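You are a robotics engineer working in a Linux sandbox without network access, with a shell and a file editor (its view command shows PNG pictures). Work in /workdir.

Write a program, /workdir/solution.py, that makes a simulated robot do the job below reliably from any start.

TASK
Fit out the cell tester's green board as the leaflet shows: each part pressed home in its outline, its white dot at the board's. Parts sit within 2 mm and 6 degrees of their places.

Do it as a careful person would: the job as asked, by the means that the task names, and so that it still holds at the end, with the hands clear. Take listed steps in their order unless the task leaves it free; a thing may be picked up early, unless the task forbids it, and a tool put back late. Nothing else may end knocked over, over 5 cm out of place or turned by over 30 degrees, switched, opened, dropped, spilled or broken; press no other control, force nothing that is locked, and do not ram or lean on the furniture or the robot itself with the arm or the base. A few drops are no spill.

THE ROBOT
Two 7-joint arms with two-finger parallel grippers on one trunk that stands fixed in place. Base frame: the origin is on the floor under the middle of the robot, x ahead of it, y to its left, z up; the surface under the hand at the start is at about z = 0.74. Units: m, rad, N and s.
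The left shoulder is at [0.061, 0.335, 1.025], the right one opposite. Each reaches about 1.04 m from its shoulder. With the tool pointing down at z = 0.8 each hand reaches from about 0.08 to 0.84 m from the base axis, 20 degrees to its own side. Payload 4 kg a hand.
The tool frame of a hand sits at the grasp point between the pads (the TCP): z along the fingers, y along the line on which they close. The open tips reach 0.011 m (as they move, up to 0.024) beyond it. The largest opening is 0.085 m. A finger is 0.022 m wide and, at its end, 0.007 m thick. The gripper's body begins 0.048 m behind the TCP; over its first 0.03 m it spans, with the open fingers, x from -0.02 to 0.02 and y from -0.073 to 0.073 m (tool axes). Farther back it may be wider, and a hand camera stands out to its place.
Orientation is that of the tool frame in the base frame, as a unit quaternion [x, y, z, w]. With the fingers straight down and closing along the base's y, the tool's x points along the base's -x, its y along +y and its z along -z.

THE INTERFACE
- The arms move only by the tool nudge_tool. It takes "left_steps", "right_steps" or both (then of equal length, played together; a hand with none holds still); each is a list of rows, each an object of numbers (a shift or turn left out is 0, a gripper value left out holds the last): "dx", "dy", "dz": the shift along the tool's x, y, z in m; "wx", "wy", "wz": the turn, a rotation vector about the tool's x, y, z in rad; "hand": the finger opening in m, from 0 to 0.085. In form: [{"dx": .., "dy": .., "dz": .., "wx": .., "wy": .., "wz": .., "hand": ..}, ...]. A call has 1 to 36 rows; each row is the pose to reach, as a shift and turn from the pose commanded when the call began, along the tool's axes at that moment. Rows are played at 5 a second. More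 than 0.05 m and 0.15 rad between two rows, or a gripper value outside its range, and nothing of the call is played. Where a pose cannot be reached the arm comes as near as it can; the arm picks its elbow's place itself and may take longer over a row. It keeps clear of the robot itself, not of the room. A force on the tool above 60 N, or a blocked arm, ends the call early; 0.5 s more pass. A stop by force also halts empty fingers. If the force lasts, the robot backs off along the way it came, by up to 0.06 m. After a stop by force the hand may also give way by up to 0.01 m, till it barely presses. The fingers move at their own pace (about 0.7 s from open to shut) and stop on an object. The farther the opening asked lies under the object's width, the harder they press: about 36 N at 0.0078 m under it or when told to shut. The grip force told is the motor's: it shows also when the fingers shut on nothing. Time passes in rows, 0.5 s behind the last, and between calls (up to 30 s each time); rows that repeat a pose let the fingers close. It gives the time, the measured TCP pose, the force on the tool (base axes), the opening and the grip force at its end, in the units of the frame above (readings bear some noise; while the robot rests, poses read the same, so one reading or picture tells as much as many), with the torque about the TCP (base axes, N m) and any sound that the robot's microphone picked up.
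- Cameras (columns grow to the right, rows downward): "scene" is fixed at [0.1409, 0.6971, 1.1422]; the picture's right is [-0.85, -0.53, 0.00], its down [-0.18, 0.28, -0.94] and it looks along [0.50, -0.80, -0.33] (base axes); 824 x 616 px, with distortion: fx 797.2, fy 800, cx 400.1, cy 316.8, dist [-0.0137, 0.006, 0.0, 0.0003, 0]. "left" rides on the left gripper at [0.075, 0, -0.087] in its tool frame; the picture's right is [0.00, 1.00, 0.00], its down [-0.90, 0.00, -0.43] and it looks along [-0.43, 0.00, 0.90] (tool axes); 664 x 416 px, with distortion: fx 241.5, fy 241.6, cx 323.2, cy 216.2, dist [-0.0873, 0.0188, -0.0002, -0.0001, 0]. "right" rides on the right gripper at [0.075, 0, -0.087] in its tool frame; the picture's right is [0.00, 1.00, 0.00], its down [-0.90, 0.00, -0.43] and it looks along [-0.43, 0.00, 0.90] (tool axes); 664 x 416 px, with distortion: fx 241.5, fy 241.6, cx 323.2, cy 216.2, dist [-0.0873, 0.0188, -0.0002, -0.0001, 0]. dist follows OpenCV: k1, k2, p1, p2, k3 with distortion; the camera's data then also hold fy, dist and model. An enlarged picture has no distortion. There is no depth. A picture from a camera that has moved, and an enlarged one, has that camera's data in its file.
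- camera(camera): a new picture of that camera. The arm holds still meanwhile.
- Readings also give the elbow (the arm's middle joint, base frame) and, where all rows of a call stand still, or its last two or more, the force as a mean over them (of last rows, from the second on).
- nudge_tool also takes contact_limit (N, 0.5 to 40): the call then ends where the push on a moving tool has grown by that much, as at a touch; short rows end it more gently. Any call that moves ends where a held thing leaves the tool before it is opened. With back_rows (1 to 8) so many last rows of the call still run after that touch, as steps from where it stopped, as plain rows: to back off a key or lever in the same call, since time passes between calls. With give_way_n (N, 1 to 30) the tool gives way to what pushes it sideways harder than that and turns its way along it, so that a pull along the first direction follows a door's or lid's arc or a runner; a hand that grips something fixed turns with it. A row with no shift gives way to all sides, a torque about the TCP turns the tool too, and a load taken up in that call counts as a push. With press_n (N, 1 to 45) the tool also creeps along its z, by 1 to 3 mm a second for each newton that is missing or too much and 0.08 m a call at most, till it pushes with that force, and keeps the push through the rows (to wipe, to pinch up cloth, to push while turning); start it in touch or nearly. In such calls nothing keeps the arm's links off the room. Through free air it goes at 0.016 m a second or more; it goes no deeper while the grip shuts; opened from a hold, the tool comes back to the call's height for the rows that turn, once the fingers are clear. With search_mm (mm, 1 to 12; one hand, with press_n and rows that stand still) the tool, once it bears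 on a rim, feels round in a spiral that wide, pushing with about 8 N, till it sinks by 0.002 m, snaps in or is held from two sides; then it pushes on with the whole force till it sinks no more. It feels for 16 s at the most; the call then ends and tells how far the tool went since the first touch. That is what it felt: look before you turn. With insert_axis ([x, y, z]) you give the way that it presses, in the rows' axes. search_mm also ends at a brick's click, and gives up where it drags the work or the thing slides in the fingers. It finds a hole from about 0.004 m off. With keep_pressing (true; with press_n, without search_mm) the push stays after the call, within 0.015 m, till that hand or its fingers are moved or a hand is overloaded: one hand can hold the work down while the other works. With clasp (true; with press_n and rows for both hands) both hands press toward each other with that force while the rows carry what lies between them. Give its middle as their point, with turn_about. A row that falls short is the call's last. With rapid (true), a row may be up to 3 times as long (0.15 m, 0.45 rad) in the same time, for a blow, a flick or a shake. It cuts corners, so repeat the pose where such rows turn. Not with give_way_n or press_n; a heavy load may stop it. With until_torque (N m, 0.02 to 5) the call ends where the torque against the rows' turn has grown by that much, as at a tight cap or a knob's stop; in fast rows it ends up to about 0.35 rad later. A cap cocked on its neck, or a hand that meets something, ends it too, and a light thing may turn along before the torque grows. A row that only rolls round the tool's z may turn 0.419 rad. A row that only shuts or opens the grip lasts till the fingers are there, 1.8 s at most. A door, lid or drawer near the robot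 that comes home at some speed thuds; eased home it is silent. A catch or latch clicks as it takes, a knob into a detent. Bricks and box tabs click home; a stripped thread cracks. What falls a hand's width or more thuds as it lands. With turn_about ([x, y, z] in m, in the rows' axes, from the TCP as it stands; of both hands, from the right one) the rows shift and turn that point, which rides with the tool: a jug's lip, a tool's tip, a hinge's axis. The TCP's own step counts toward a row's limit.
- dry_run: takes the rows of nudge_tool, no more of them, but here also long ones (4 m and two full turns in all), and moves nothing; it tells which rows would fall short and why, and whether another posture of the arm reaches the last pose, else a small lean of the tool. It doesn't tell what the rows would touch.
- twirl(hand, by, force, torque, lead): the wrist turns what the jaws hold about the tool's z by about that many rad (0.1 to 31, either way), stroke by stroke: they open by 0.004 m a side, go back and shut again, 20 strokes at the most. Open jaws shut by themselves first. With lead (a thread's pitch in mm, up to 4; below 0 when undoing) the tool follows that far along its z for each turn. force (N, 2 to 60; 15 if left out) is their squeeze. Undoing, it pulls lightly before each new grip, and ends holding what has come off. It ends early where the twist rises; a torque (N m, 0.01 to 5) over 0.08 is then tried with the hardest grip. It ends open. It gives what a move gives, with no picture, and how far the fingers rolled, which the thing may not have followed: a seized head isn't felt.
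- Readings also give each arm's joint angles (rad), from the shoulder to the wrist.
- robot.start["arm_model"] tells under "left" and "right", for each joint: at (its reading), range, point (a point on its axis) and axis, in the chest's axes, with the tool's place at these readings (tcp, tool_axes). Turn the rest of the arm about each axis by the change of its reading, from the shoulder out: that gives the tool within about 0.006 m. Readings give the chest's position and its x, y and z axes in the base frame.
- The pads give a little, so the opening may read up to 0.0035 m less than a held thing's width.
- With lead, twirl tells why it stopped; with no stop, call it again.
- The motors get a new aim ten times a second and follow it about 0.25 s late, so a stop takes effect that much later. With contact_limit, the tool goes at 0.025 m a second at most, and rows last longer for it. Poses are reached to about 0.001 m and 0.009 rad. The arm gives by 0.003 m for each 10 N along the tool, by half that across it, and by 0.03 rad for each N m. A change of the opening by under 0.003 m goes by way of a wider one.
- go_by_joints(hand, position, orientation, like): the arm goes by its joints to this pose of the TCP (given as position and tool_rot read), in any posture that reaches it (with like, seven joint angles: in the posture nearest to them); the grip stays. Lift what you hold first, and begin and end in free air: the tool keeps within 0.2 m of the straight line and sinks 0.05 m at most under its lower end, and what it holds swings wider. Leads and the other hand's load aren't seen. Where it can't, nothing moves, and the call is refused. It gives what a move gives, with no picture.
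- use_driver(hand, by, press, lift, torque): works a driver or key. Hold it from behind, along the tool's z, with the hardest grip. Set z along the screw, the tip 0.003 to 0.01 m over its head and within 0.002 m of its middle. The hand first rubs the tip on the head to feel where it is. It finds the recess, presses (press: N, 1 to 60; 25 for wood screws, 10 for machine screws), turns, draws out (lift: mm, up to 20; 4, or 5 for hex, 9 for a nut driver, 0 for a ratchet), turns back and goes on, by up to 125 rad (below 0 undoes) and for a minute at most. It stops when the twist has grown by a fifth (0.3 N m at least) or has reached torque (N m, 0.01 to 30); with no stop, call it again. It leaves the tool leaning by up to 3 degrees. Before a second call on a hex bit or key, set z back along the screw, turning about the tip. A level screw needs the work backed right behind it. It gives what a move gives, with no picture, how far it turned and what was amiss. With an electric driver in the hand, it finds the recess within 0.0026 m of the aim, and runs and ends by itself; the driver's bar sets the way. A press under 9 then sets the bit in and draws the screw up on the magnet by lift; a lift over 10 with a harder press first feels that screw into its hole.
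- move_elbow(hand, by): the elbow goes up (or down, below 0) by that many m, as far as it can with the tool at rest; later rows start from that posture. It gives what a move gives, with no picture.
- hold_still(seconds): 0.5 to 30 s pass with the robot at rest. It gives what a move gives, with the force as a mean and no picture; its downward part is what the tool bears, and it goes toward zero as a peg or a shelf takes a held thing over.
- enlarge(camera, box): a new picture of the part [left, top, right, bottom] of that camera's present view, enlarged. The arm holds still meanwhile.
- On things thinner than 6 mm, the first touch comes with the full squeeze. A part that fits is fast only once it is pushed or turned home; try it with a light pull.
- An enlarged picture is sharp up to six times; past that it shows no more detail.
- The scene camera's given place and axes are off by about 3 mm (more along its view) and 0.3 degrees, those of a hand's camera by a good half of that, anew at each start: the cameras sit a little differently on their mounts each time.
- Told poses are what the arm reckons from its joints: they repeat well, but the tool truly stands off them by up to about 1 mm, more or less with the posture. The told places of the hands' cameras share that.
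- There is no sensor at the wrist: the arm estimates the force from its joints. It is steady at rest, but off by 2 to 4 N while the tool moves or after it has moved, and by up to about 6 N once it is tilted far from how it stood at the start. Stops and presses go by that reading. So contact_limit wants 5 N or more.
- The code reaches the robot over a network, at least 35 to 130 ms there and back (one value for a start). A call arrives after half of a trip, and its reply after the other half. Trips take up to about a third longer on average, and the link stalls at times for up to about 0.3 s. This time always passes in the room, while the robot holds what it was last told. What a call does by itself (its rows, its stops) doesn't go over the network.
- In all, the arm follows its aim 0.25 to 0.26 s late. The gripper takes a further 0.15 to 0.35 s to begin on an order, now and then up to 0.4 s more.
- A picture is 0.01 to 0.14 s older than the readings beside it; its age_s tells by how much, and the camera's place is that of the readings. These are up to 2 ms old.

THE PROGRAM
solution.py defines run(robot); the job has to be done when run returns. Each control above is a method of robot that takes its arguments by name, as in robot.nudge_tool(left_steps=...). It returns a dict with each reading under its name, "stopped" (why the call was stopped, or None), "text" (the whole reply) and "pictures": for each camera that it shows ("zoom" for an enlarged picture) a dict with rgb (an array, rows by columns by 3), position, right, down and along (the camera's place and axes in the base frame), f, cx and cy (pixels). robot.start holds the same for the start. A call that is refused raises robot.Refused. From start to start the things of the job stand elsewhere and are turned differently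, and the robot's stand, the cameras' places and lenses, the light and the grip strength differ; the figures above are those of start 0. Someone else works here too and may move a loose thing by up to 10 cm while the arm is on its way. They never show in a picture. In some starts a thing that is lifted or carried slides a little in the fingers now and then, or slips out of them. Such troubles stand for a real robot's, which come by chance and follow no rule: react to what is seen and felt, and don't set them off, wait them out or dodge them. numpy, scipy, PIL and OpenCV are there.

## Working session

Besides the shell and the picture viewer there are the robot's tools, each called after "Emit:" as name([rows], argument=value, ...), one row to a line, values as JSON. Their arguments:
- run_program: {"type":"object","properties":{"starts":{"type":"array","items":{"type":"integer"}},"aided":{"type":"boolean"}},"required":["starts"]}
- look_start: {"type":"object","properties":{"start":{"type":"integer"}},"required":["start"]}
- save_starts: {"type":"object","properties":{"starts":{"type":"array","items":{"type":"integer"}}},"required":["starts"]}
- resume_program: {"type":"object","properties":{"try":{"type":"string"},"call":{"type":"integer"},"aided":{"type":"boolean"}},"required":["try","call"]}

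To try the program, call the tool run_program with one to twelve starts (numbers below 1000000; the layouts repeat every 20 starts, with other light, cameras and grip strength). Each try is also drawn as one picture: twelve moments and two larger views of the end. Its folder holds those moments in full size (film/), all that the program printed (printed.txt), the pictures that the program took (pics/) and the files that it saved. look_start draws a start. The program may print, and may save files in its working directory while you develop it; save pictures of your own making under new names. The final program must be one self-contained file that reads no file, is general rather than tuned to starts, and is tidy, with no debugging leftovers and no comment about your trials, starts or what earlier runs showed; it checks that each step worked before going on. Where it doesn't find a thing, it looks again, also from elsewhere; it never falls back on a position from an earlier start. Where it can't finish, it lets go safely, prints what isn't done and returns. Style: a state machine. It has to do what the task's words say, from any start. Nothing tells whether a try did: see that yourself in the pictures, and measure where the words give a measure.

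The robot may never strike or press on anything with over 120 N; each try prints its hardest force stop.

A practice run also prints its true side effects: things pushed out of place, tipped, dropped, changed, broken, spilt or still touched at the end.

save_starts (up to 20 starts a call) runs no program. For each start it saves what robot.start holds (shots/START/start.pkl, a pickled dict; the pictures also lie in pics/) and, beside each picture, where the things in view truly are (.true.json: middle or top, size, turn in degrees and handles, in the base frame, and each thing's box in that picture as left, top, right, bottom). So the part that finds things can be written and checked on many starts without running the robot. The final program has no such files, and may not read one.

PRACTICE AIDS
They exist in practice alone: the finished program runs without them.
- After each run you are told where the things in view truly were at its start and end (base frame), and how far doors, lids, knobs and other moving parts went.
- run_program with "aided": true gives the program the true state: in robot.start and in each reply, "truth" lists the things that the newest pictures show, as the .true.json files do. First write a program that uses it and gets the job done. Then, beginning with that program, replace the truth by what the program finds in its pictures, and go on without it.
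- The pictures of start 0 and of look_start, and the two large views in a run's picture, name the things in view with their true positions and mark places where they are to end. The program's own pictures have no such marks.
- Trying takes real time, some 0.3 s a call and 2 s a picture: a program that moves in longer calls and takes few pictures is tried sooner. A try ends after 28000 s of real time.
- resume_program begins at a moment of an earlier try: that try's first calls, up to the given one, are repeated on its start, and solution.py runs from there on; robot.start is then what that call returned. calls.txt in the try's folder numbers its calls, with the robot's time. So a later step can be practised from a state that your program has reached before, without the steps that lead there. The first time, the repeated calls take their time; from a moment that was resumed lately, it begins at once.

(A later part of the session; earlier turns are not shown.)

```bash
cd /workdir; cat src/50_arm*
```

```text
# ---------------------------------------------------------------- the arms

DOWN = np.diag([-1.0, 1.0, -1.0])
WIDE = 0.085
PAD_HALF_WIDTH = 11 * MM


def tip_reach(opening):
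    """How far the finger tips stand beyond the TCP at this opening."""
    return math.sqrt(0.0575 ** 2 - (opening / 2 - 0.0057) ** 2) - 0.033


@functools.lru_cache(maxsize=512)
def hand_boxes(opening, spare=0.0):
    """The boxes that fill a hand as it opens by so much more, in its tool frame; the first four are the fingers."""
    inner, outer, tip = opening / 2 / MM, (opening + spare) / 2 / MM, tip_reach(opening) / MM
    parts = [((-11, inner, tip - 37.5), (11, outer + 6.9, tip)),
             ((-7, inner + 6.9, tip - 45), (7, outer + 13.8, tip - 6.5)),
             ((-14, inner, tip - 62), (14, outer + 24, tip - 38)),
             ((-20, inner - 2, -60), (20, min(outer + 45, 75), tip - 47))]
    sides = [np.array(part) * (1, side, 1) for part in parts for side in (-1, 1)]
    return Boxes.between(*sides, ((-20, -75, -100), (20, 75, -48)), ((-40, -45, -140), (40, 45, -62)),
                         ((-62, -22, -125), (-30, 22, -70)), ((-48, -48, -200), (90, 48, -135)),
                         ((-48, -48, -360), (48, 48, -200)), ((55, -24, -120), (102, 24, -78)))


def pad_shape(opening):
    """The edges of the two pads that a hand's own camera sees."""
    w, tip = opening / 2 / MM, tip_reach(opening) / MM
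    shape = Shape()
    for side in (-1, 1):
        inward = -side * EY
        for x, y, a, b in ((11, w, EX, inward), (11, w + 1.55, EX, EX), (11, w + 6.6, EX, -inward), (-11, w, -EX, inward)):
            shape.add_edge(shape.along((x, side * y, tip - 36), (x, side * y, tip - 6)), EZ, a, b)
        shape.add_edge(shape.along((6, side * (w + 0.5), tip - 5), (6, side * (w + 6.2), tip - 5)), EY, EX, EZ, 5)
        shape.add_edge(shape.along((11, side * (w + 2), tip - 37.5), (11, side * (w + 6.2), tip - 37.5)), EY, EX, -EZ)
        shape.add_edge(shape.along((-6, side * w, tip), (5, side * w, tip)), EX, EZ, inward)
    return shape


def tool_axes(yaw, lean=(0, 0, 0)):
    return turn(lean) @ turn(yaw * EZ) @ DOWN


def leans(angle):
    return [turn(bearing * DEG * EZ) @ EX * angle * DEG for bearing in range(0, 360, 45)]


SLIGHT_LEANS = [np.zeros(3), *leans(20)]


def lean_and_yaw(axes):
    lean = swing(-EZ, axes[:, 2])
    upright = turn(-lean) @ axes @ DOWN
    return lean, math.atan2(upright[1, 0], upright[0, 0])


def wrapped(angle):
    return (angle + math.pi) % (2 * math.pi) - math.pi


def straight(start, end, step=0.048, angle=0.14):
    """Poses along the straight way between two poses, without the first."""
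    shift, spin = end[:3, 3] - start[:3, 3], turn_vector(end[:3, :3] @ start[:3, :3].T)
    count = max(1, math.ceil(max(np.linalg.norm(shift) / step, np.linalg.norm(spin) / angle)))
    return [frame(turn(spin * k / count) @ start[:3, :3], start[:3, 3] + shift * k / count) for k in range(1, count + 1)]


def back(pose, distance):
    """A pose drawn back along the tool's axis."""
    return pose @ frame(None, -distance * EZ)


class Trouble(Exception):
    """A step did not work out."""


class Unreachable(Trouble):
    """A pose cannot be reached; the arms stand in free air."""


Posture = collections.namedtuple("Posture", "stretch slant bend roll last")


class Arm:
    """One arm with its hand and camera. Poses are those of the TCP as the arm tells them.

    load is the part in the hand, if any. Its pose in the tool frame was reckoned as taken when the
    fingers closed, and has last been seen as held.
    """

    def __init__(self, link, name):
        self.link, self.name = link, name
        self.side = 1 if name == "left" else -1
        self.aim = self.pose
        self.lens = link.robot.start["pictures"][name]
        self.camera = inverse(self.pose) @ View(self.lens).pose
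        self.calibrated = self.resting = False
        self.gain = 1.0
        self.load = self.held = self.taken = None
        model = link.robot.start["arm_model"][name]
        joints = np.array(model["point"])
        chest = frame(np.transpose(link.readings["chest axes"]), link.readings["chest position"])
        self.shoulder = apply(chest, [*joints[0, :2], joints[1, 2]])
        self.upper, self.lower = (np.linalg.norm(joints[k + 2] - joints[k]) for k in (1, 3))
        self.wrist = np.linalg.norm(model["tcp"] - joints[5])

    def reading(self, key):
        return self.link.readings[f"{self.name}_{key}"]

    @property
    def pose(self):
        return frame(Rotation.from_quat(self.reading("tool_rot")).as_matrix(), self.reading("position"))

    @property
    def width(self):
        return self.reading("gripper_width")

    @property
    def force(self):
        return np.array(self.reading("wrist_force"))

    @property
    def shape(self):
        return hand_boxes(round(max(self.width, 0.0), 4))

    @property
    def body(self):
        """The boxes of the hand and of what it holds."""
        return self.shape + self.load.kind.boxes.at(self.held) if self.load else self.shape

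    @property
    def eye(self):
        return apply(self.pose, self.camera[:3, 3])

    @property
    def downward(self):
        """Straight down, in the tool's axes."""
        return list(-self.aim[2, :3])

    def posture(self, poses):
        """With the elbow up: the arm's stretch, the upper arm's slant, the wrist's bend and roll, and the last
        joint's angle."""
        def dot(a, b):
            return (a * b).sum(-1, keepdims=True)

        x, y, z, place = np.moveaxis(np.asarray(poses)[..., :3, :], -1, 0)
        line = place - self.wrist * z - self.shoulder
        stretch = np.sqrt(dot(line, line))
        line = line / stretch
        up = unit(EZ - line[..., 2:] * line)
        cosine = np.clip((self.lower ** 2 + stretch ** 2 - self.upper ** 2) / (2 * self.lower * stretch), -1, 1)
        sine = np.sqrt(1 - cosine ** 2)
        forearm, below = cosine * line - sine * up, -sine * line - cosine * up
        elbow = stretch * line - self.lower * forearm
        angles = (np.arctan2(dot(elbow, unit(line * (1, 1, 0))), elbow[..., 2:]),
                  np.arccos(np.clip(dot(forearm, z), -1, 1)),
                  np.arctan2(dot(np.cross(below, z), forearm), dot(below, z)),
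                  self.side * np.arctan2(-dot(forearm, y), dot(forearm, x)))
        return Posture(*(value[..., 0] for value in (stretch, *angles)))

    def strain(self, poses):
        """How awkward poses are: 0 for an easy one, infinite for one out of reach."""
        stretch, slant, bend, roll, last = self.posture(poses)
        spare = self.upper + self.lower - stretch
        excesses = ((0.04 - spare) / 0.03, (0.3 - slant) / 0.1, (bend - 1.75) / 0.2, (0.55 - bend) / 0.25,
                    abs(roll) - 1.4, (abs(last) - 2.5) / 0.4)
        possible = (spare > 0.008) & (stretch > 0.27) & (bend > 0.2) & (bend < 1.97) & (abs(roll) < 2.3)
        return np.where(possible, (np.maximum(excesses, 0) ** 2).sum(0), np.inf)

    def within_reach(self, pose, spare=0.02):
        """A pose, pulled level toward the shoulder as far as the arm's length demands."""
        line = back(pose, self.wrist)[:3, 3] - self.shoulder
        radius = math.sqrt(max((self.upper + self.lower - spare) ** 2 - line[2] ** 2, 0.01))
        return shifted(pose, -max(math.hypot(*line[:2]) - radius, 0) * unit(line * (1, 1, 0)))

    def rows(self, poses, opening=None):
        rows, before = [], np.zeros(3)
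        for step in inverse(self.aim) @ np.array(poses):
            spin = turn_vector(step[:3, :3])
            before = min((spin + 2 * math.pi * k * unit(spin) for k in (0, -1, 1)), key=lambda way: np.linalg.norm(way - before))
            row = dict(zip(("dx", "dy", "dz", "wx", "wy", "wz"), map(float, (*step[:3, 3], *before))))
            rows.append(row if opening is None else dict(row, hand=float(np.clip(opening, 0, WIDE))))
        return rows

    def would_reach(self, poses):
        """Asks the robot whether the arm can follow these poses."""
        stride = math.ceil(len(poses) / 34)
        try:
            reply = self.link.robot.dry_run(**{f"{self.name}_steps": self.rows(poses[::-1][::stride][::-1])})
        except self.link.robot.Refused:
            return False
        return "would fall short" not in reply["text"]

    def play(self, poses, opening=None, **options):
        """Follows poses that lie one row apart. Tells whether the last one was reached unhindered."""
        while poses:
            count = len(list(itertools.takewhile(lambda pose: gap(self.aim, pose)[1] < 2.9, poses[:36])))
            batch, poses = poses[:count], poses[count:]
            reply = self.link.call("nudge_tool", **{f"{self.name}_steps": self.rows(batch, opening)}, **options)
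            self.resting, self.aim = False, batch[-1]
            if reply["stopped"] or "out of reach" in reply["text"] or "press_n" in options:
                self.rest()
                self.aim = self.pose
                off, askew = gap(self.aim, batch[-1])
                if reply["stopped"] or off > 0.006 or askew > 0.05:
                    return False
        return True

    def rest(self):
        """Waits till the arm stands still."""
        for _ in range(0 if self.resting else 8):
            before = self.pose
            self.link.call("hold_still", seconds=0.5)
            if gap(before, self.pose)[0] < 0.3 * MM:
                break
        self.resting = True

    def go(self, pose, opening=None, step=0.048, **options):
        return self.play(straight(self.aim, pose, step), opening, **options)

    def settle(self, pose, tolerance, **options):
        """Goes to a pose nearby, and takes up what the joints lag behind, to a tolerance that may differ along
        x, y and z. Tells whether nothing hindered it."""
        for slack in (1, 1, 1, 1.2, 1.4, 1.7, 2):
            self.rest()
            self.aim = self.pose
            off = np.linalg.norm((self.aim - pose)[:3, 3] / tolerance)
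            if max(off, gap(self.aim, pose)[1] / (20 * np.min(tolerance))) < slack:
                break
            if not self.go(pose, step=0.01, **options):
                return False
        return True

    def lift(self, height, step=0.02, **options):
        return self.go(shifted(self.aim, height * EZ), step=step, **options)

    def grip(self, opening):
        self.play([self.aim] * 2, opening)

    def pixel(self, points):
        """Where points appear in this hand's plain picture."""
        local = apply(inverse(self.pose @ self.camera), points)
        flat = local[..., :2] / np.maximum(local[..., 2:], 1e-3)
        r2 = np.minimum((flat ** 2).sum(-1, keepdims=True), 4)
        k1, k2 = self.lens.get("dist", (0, 0))[:2]
        return flat * (1 + k1 * r2 + k2 * r2 ** 2) * self.lens["f"] + (self.lens["cx"], self.lens["cy"])

    def look(self, point, radius):
        """An enlarged picture that shows about this much round a point."""
        self.rest()
        size = np.array(self.lens["rgb"].shape[1::-1])
        distance = np.linalg.norm(point - self.eye)
        half = np.clip(self.lens["f"] * radius / distance / size[1], 1 / 12, 1 / 2) * size
        centre = np.clip(self.pixel(point), half, size - half)
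        box = [int(round(value)) for value in (*(centre - half), *(centre + half))]
        picture = self.link.call("enlarge", camera=self.name, box=box)["pictures"]["zoom"]
        other = self.link.other(self)
        cover = self.shape[:6].at(self.pose) + other.shape.at(other.pose)
        return View(picture, self.pose @ self.camera, cover.grown(0.2 * MM), self.gain)

    def calibrate(self):
        """Finds out how the camera really sits, from where it sees the hand's own pads."""
        view = self.look(apply(self.pose, (0.011, 0, 0.003)), 0.03)
        view.cover = Boxes()
        pads, hold = pad_shape(self.width), stiffness(0.003, 0.004, self.pose[:3, :3])
        starts = [self.pose @ frame(None, np.array(step) * MM) for step in itertools.product((-2, 2), (-2.5, 0, 2.5), (-3, 0, 3))]
        fits = [fit(pads, start, [view], (2, 1.4, 1, 0.6, 0.4), hold, self.pose) for start in starts]
        seen = max(fits, key=lambda pose: edge_share(pads, pose, [view]))
        self.calibrated = edge_share(pads, seen, [view]) > 0.7
        if self.calibrated:
            self.camera = inverse(seen) @ view.pose


class Link:
    """The robot, with its newest readings."""

    def __init__(self, robot):
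        self.robot = robot
        self.readings = dict(robot.start)
        self.snaps = 0
        self.arms = [Arm(self, "left"), Arm(self, "right")]

    def call(self, control, **arguments):
        reply = getattr(self.robot, control)(**arguments)
        self.readings.update(reply)
        self.snaps += "snap" in reply["text"].partition("heard")[2]
        return reply

    def other(self, arm):
        return self.arms[arm is self.arms[0]]


def plain_view(picture):
    """A camera's plain picture, freed of its distortion."""
    f, cx, cy = picture["f"], picture["cx"], picture["cy"]
    lens, ideal = (np.array([[f, 0, cx], [0, fy, cy], [0, 0, 1.0]]) for fy in (picture.get("fy", f), f))
    return View(dict(picture, rgb=cv2.undistort(picture["rgb"], lens, np.array(picture.get("dist", [0.0] * 5)), None, ideal)))
```

```bash
cd /workdir; cat src/00_head* src/30_kit*
```

```text
"""Fits out the cell tester's green board."""

import collections
import contextlib
import functools
import itertools
import math

import cv2
import numpy as np
from scipy import sparse
from scipy.spatial.transform import Rotation

class Kind:
    """A kind of part. Its origin is the middle of the face that seats, its pins point along -z.

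    grips lists, for each way of pinching it, the closing axis (0 for x, 1 for y, None for any way
    across a round body), the width, and the face that the pads touch (half length, foot, top).
    rests lists the directions that may point up while it lies on the table.
    """

    def __init__(self, name, colour, shape, grips, rows, symmetry=1, flat=None):
        self.name, self.colour, self.shape, self.grips = name, colour, shape, grips
        self.rows = rows
        self.symmetry = symmetry
        self.round = grips[0][0] is None
        self.rests = [EZ] if len(rows) != 1 or self.round else [EY, -EY]
        if name == "relay" or self.round:
            self.rests += [EX, -EX, EY, -EY]
        self.boxes = shape.solid + shape.blades
        self.corners = self.boxes.corners().reshape(-1, 3)
        self.middle = (self.corners.min(0) + self.corners.max(0)) / 2
        self.radius = np.linalg.norm(self.corners - self.middle, axis=1).max()
        self.top = self.corners[:, 2].max()
        self.flat = np.array([0, 0, self.top]) if flat is None else np.array(flat) * MM

    def angle(self, a, b):
        """The angle between two poses, less what the part's symmetry hides."""
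        between = a[:3, :3].T @ b[:3, :3]
        across = between[0, 0] + between[1, 1]
        across = {0: 1 + between[2, 2], 1: across, 2: abs(across)}[self.symmetry]
        return math.acos(np.clip((across + between[2, 2] - 1) / 2, -1, 1))

    def likeness(self, pose):
        """In how many turns about its own axis the part looks the same from above; 0 stands for all."""
        if self.name == "relay" and pose[2, 2] < 0.6:
            return 2
        return 0 if self.round else self.symmetry

    def twin(self, pose, like, symmetry=None):
        """Of the poses that look the same as this one, the nearest to another."""
        count = self.symmetry if symmetry is None else symmetry
        between = pose[:3, :3].T @ like[:3, :3]
        angle = math.atan2(between[1, 0] - between[0, 1], between[0, 0] + between[1, 1])
        if count:
            angle = round(angle * count / (2 * math.pi)) * 2 * math.pi / count
        return pose @ frame(turn(angle * EZ))


def pin_rows(count, spacing=None):
    return [(count, 0.0)] if spacing is None else [(count, -spacing / 2), (count, spacing / 2)]


def module(name, colour, size, rows, dot, fittings, flat):
    shape, foot, top = Shape().box((0, 0, 2.45), (*size, 1.6), colour), 2.45, 4.05
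    for count, y in rows:
        shape.box((0, y, 0), (count * 2.54, 2.5, foot), "black").pins(count, y)
        for x in (np.arange(count) - (count - 1) / 2) * 2.54:
            shape.dot((x, y, top), 1.8)
    shape.dot((*dot, top), 3.6)
    for x, fitting, tint, radius in fittings:
        shape.box((x, 0, top), fitting, tint, radius, foot=False)
    grips = [(0, size[0], size[1] / 2, foot, top), (1, size[1], size[0] / 2, foot, top)]
    return Kind(name, colour, shape, grips, rows, flat=flat)


def make_kinds():
    card = Shape().box((0, 0, 2.6), (26, 1.6, 19.4), "red", 0.2).box((0, 0, 0), (20.3, 2.5, 2.6), "black").pins(8, 0)
    for side in (-1, 1):
        card.box((-5 * side, 1.4 * side, 9.5), (7, 1.2, 7), "black", 0.3).box((7 * side, 1.4 * side, 12), (5, 1.2, 6), "brown", 0.3)
    relay = Shape().box((0, 0, 0), (19, 15.55, 15.55), "orange", 0.8).pins(5, -5).pins(5, 5).dot((-6.85, 5, 15.55), 3.5)
    plug = Shape().box((0, 0, 0), (20, 13, 14), "green", 0.9).pins(6, 0).dot((-7.3, 4.1, 14), 3.5)
    for x in (-5, 0, 5):
        plug.panel((x, -6.5, 5.95), 1.67 * EX, 2.03 * EZ, -1, "black").dot((x, -0.95, 14), 3.7, "metal")
    fuse = Shape().box((0, 0, 0), (19, 4.5, 10.2), "yellow", 0.5).box((0, 0, 10), (19, 6, 3), "yellow", 0.5).pins(6, 0)
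    buzzer = Shape(0.7).drum((0, 0, 0), 14, 9.3, "black").drum((0, 0, 9.3), 12.8, 0.7, "black")
    buzzer.dot((0, 0, 10), 2.45, "metal").pins(3, 0)
    knob = Shape().drum((0, 0, 0), 19.7, 15, "grey").dot((0, 0, 16), 18, "grey").dot((0, 0, 0), 6.6, "black", -1)
    knob.solid += Boxes.between(((-6, -6, 15), (6, 6, 15.9)))
    kinds = [
        module("processor", "blue", (52, 27), pin_rows(18, 22.86), (-23.1, 8.1),
               [(8, (18.4, 16, 3), "metal", 0.3), (-23, (6.2, 9, 3.2), "metal", 1.2), (-10, (5, 5, 0.8), "black", 0.2)],
               (3, 0, 7.05)),
        module("radio", "purple", (30, 20), pin_rows(8, 15.24), (-12, 4.5),
               [(10, (3.6, 9.4, 1.9), "metal", 0.9), (1, (5.8, 5.8, 1), "black", 0.2)], (0, 0, 5.5)),
        module("display", "black", (42, 30), pin_rows(7, 25.4), (-18.1, 9.55),
               [(3, (33.7, 21.1, 2.05), "black", 0.3)], (0, 0, 6.1)),
        Kind("card", "red", card, [(0, 26, 0.8, 2.6, 22), (1, 4, 9, 9.5, 18)], pin_rows(8), 2),
        Kind("relay", "orange", relay, [(0, 19, 7, 0.8, 14.7), (1, 15.5, 8.7, 0.8, 14.7)], pin_rows(5, 10)),
        Kind("plug", "green", plug, [(0, 20, 5.6, 0.9, 13.1), (1, 13, 9.1, 0.9, 13.1)], pin_rows(6)),
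        Kind("fuse", "yellow", fuse, [(0, 19, 2, 0.5, 12.5), (1, 6, 9, 10.3, 12.7)], pin_rows(6), 2),
        Kind("buzzer", "black", buzzer, [(None, 14, 0.5, 0, 9.3)], pin_rows(3), 2),
        Kind("knob", "grey", knob, [(None, 20, 0.8, 0, 15)], [], 0),
    ]
    return {kind.name: kind for kind in kinds}


KINDS = make_kinds()

# The leaflet's places in the order of its steps, in mm from the middle of the green board.
# The board's x runs along its title; its white dots lie towards -x and +y, like those of the parts.
LEAFLET = [
    ("processor", -62, -6),
    ("radio", 0, -6), ("display", 66, -6),
    ("card", -90, 46), ("card", -52, 46), ("card", -14, 46), ("card", 24, 46),
    ("relay", 60, 44), ("relay", 94, 44),
    ("plug", -88, -54), ("plug", -48, -54),
    ("knob", 84, -54), ("buzzer", 40, -54), ("fuse", -4, -54),
]
OUTLINES = {"processor": (52, 27), "radio": (30, 20), "display": (42, 30), "card": (26, 7), "relay": (19, 15.5),
            "plug": (20, 13), "knob": (20, 20), "buzzer": (14, 14), "fuse": (19, 7)}
SOCKET_HEIGHT = 8.0
SHAFT_TOP = 16.4
BOARD_HEIGHT = 21.6 * MM
TRAY_HEIGHT = 6 * MM
TRAY_SPOTS = [(-66, 58), (8, 58), (72, 58), (-66, 0), (8, 0), (-40, -52), (48, -52)]
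TRAY_KINDS = [["processor", "relay", "card", "card", "plug", "fuse", "buzzer"],
              ["display", "radio", "relay", "card", "card", "plug", "knob"]]


def add_sockets(shape, kind, x, y, colour):
    for count, offset in kind.rows:
        shape.box((x, y + offset, 0), (count * 2.54 + 3, 5.3, SOCKET_HEIGHT), colour)
        shape.panel((x, y + offset, SOCKET_HEIGHT), (count * 1.27 + 0.5) * EX, 1.7 * EY, 0)


def make_board():
    board = Shape(1.5).panel((0, 0, 0), 109.8 * EX, 74.9 * EY, 0)
    for name, x, y in LEAFLET:
        width, depth = OUTLINES[name]
        board.panel((x, y, 0), (width / 2 + 1.82) * EX, (depth / 2 + 1.82) * EY, LINE, corner=1.5)
        if KINDS[name].symmetry == 1:
            board.dot((x - width / 2 - 2.05, y + depth / 2 + 5.05, 0), 4.45)
        add_sockets(board, KINDS[name], x, y, "black")
        if name == "knob":
            board.box((x, y, 0), (11.8, 11.8, 7), "metal").drum((x, y, 7), 5.9, SHAFT_TOP - 7.8, "metal")
    board.solid += Boxes.between(((-110, -75, -1.6), (110, 75, -0.05)), ((-118, -83, -21.6), (118, 83, -9.6)))
    return board


def make_tray(names):
    tray = Shape(2.0).box((0, 0, -6), (220, 190, 6), "grey", 0.5)
    for name, (x, y) in zip(names, TRAY_SPOTS):
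        add_sockets(tray, KINDS[name], x, y, "pink")
        if name == "knob":
            tray.drum((x, y, 0), 5.5, 7, "pink")
    return tray


def make_bore():
    """The rim of the bore in the knob's underside."""
    bore = Shape()
    rim = bore.ring(3.9)
    bore.add_edge(3.9 * rim, np.cross(rim, EZ), -EZ, -EZ)
    return bore


BORE = make_bore()
BOARD = make_board()
TRAYS = [make_tray(names) for names in TRAY_KINDS]
```

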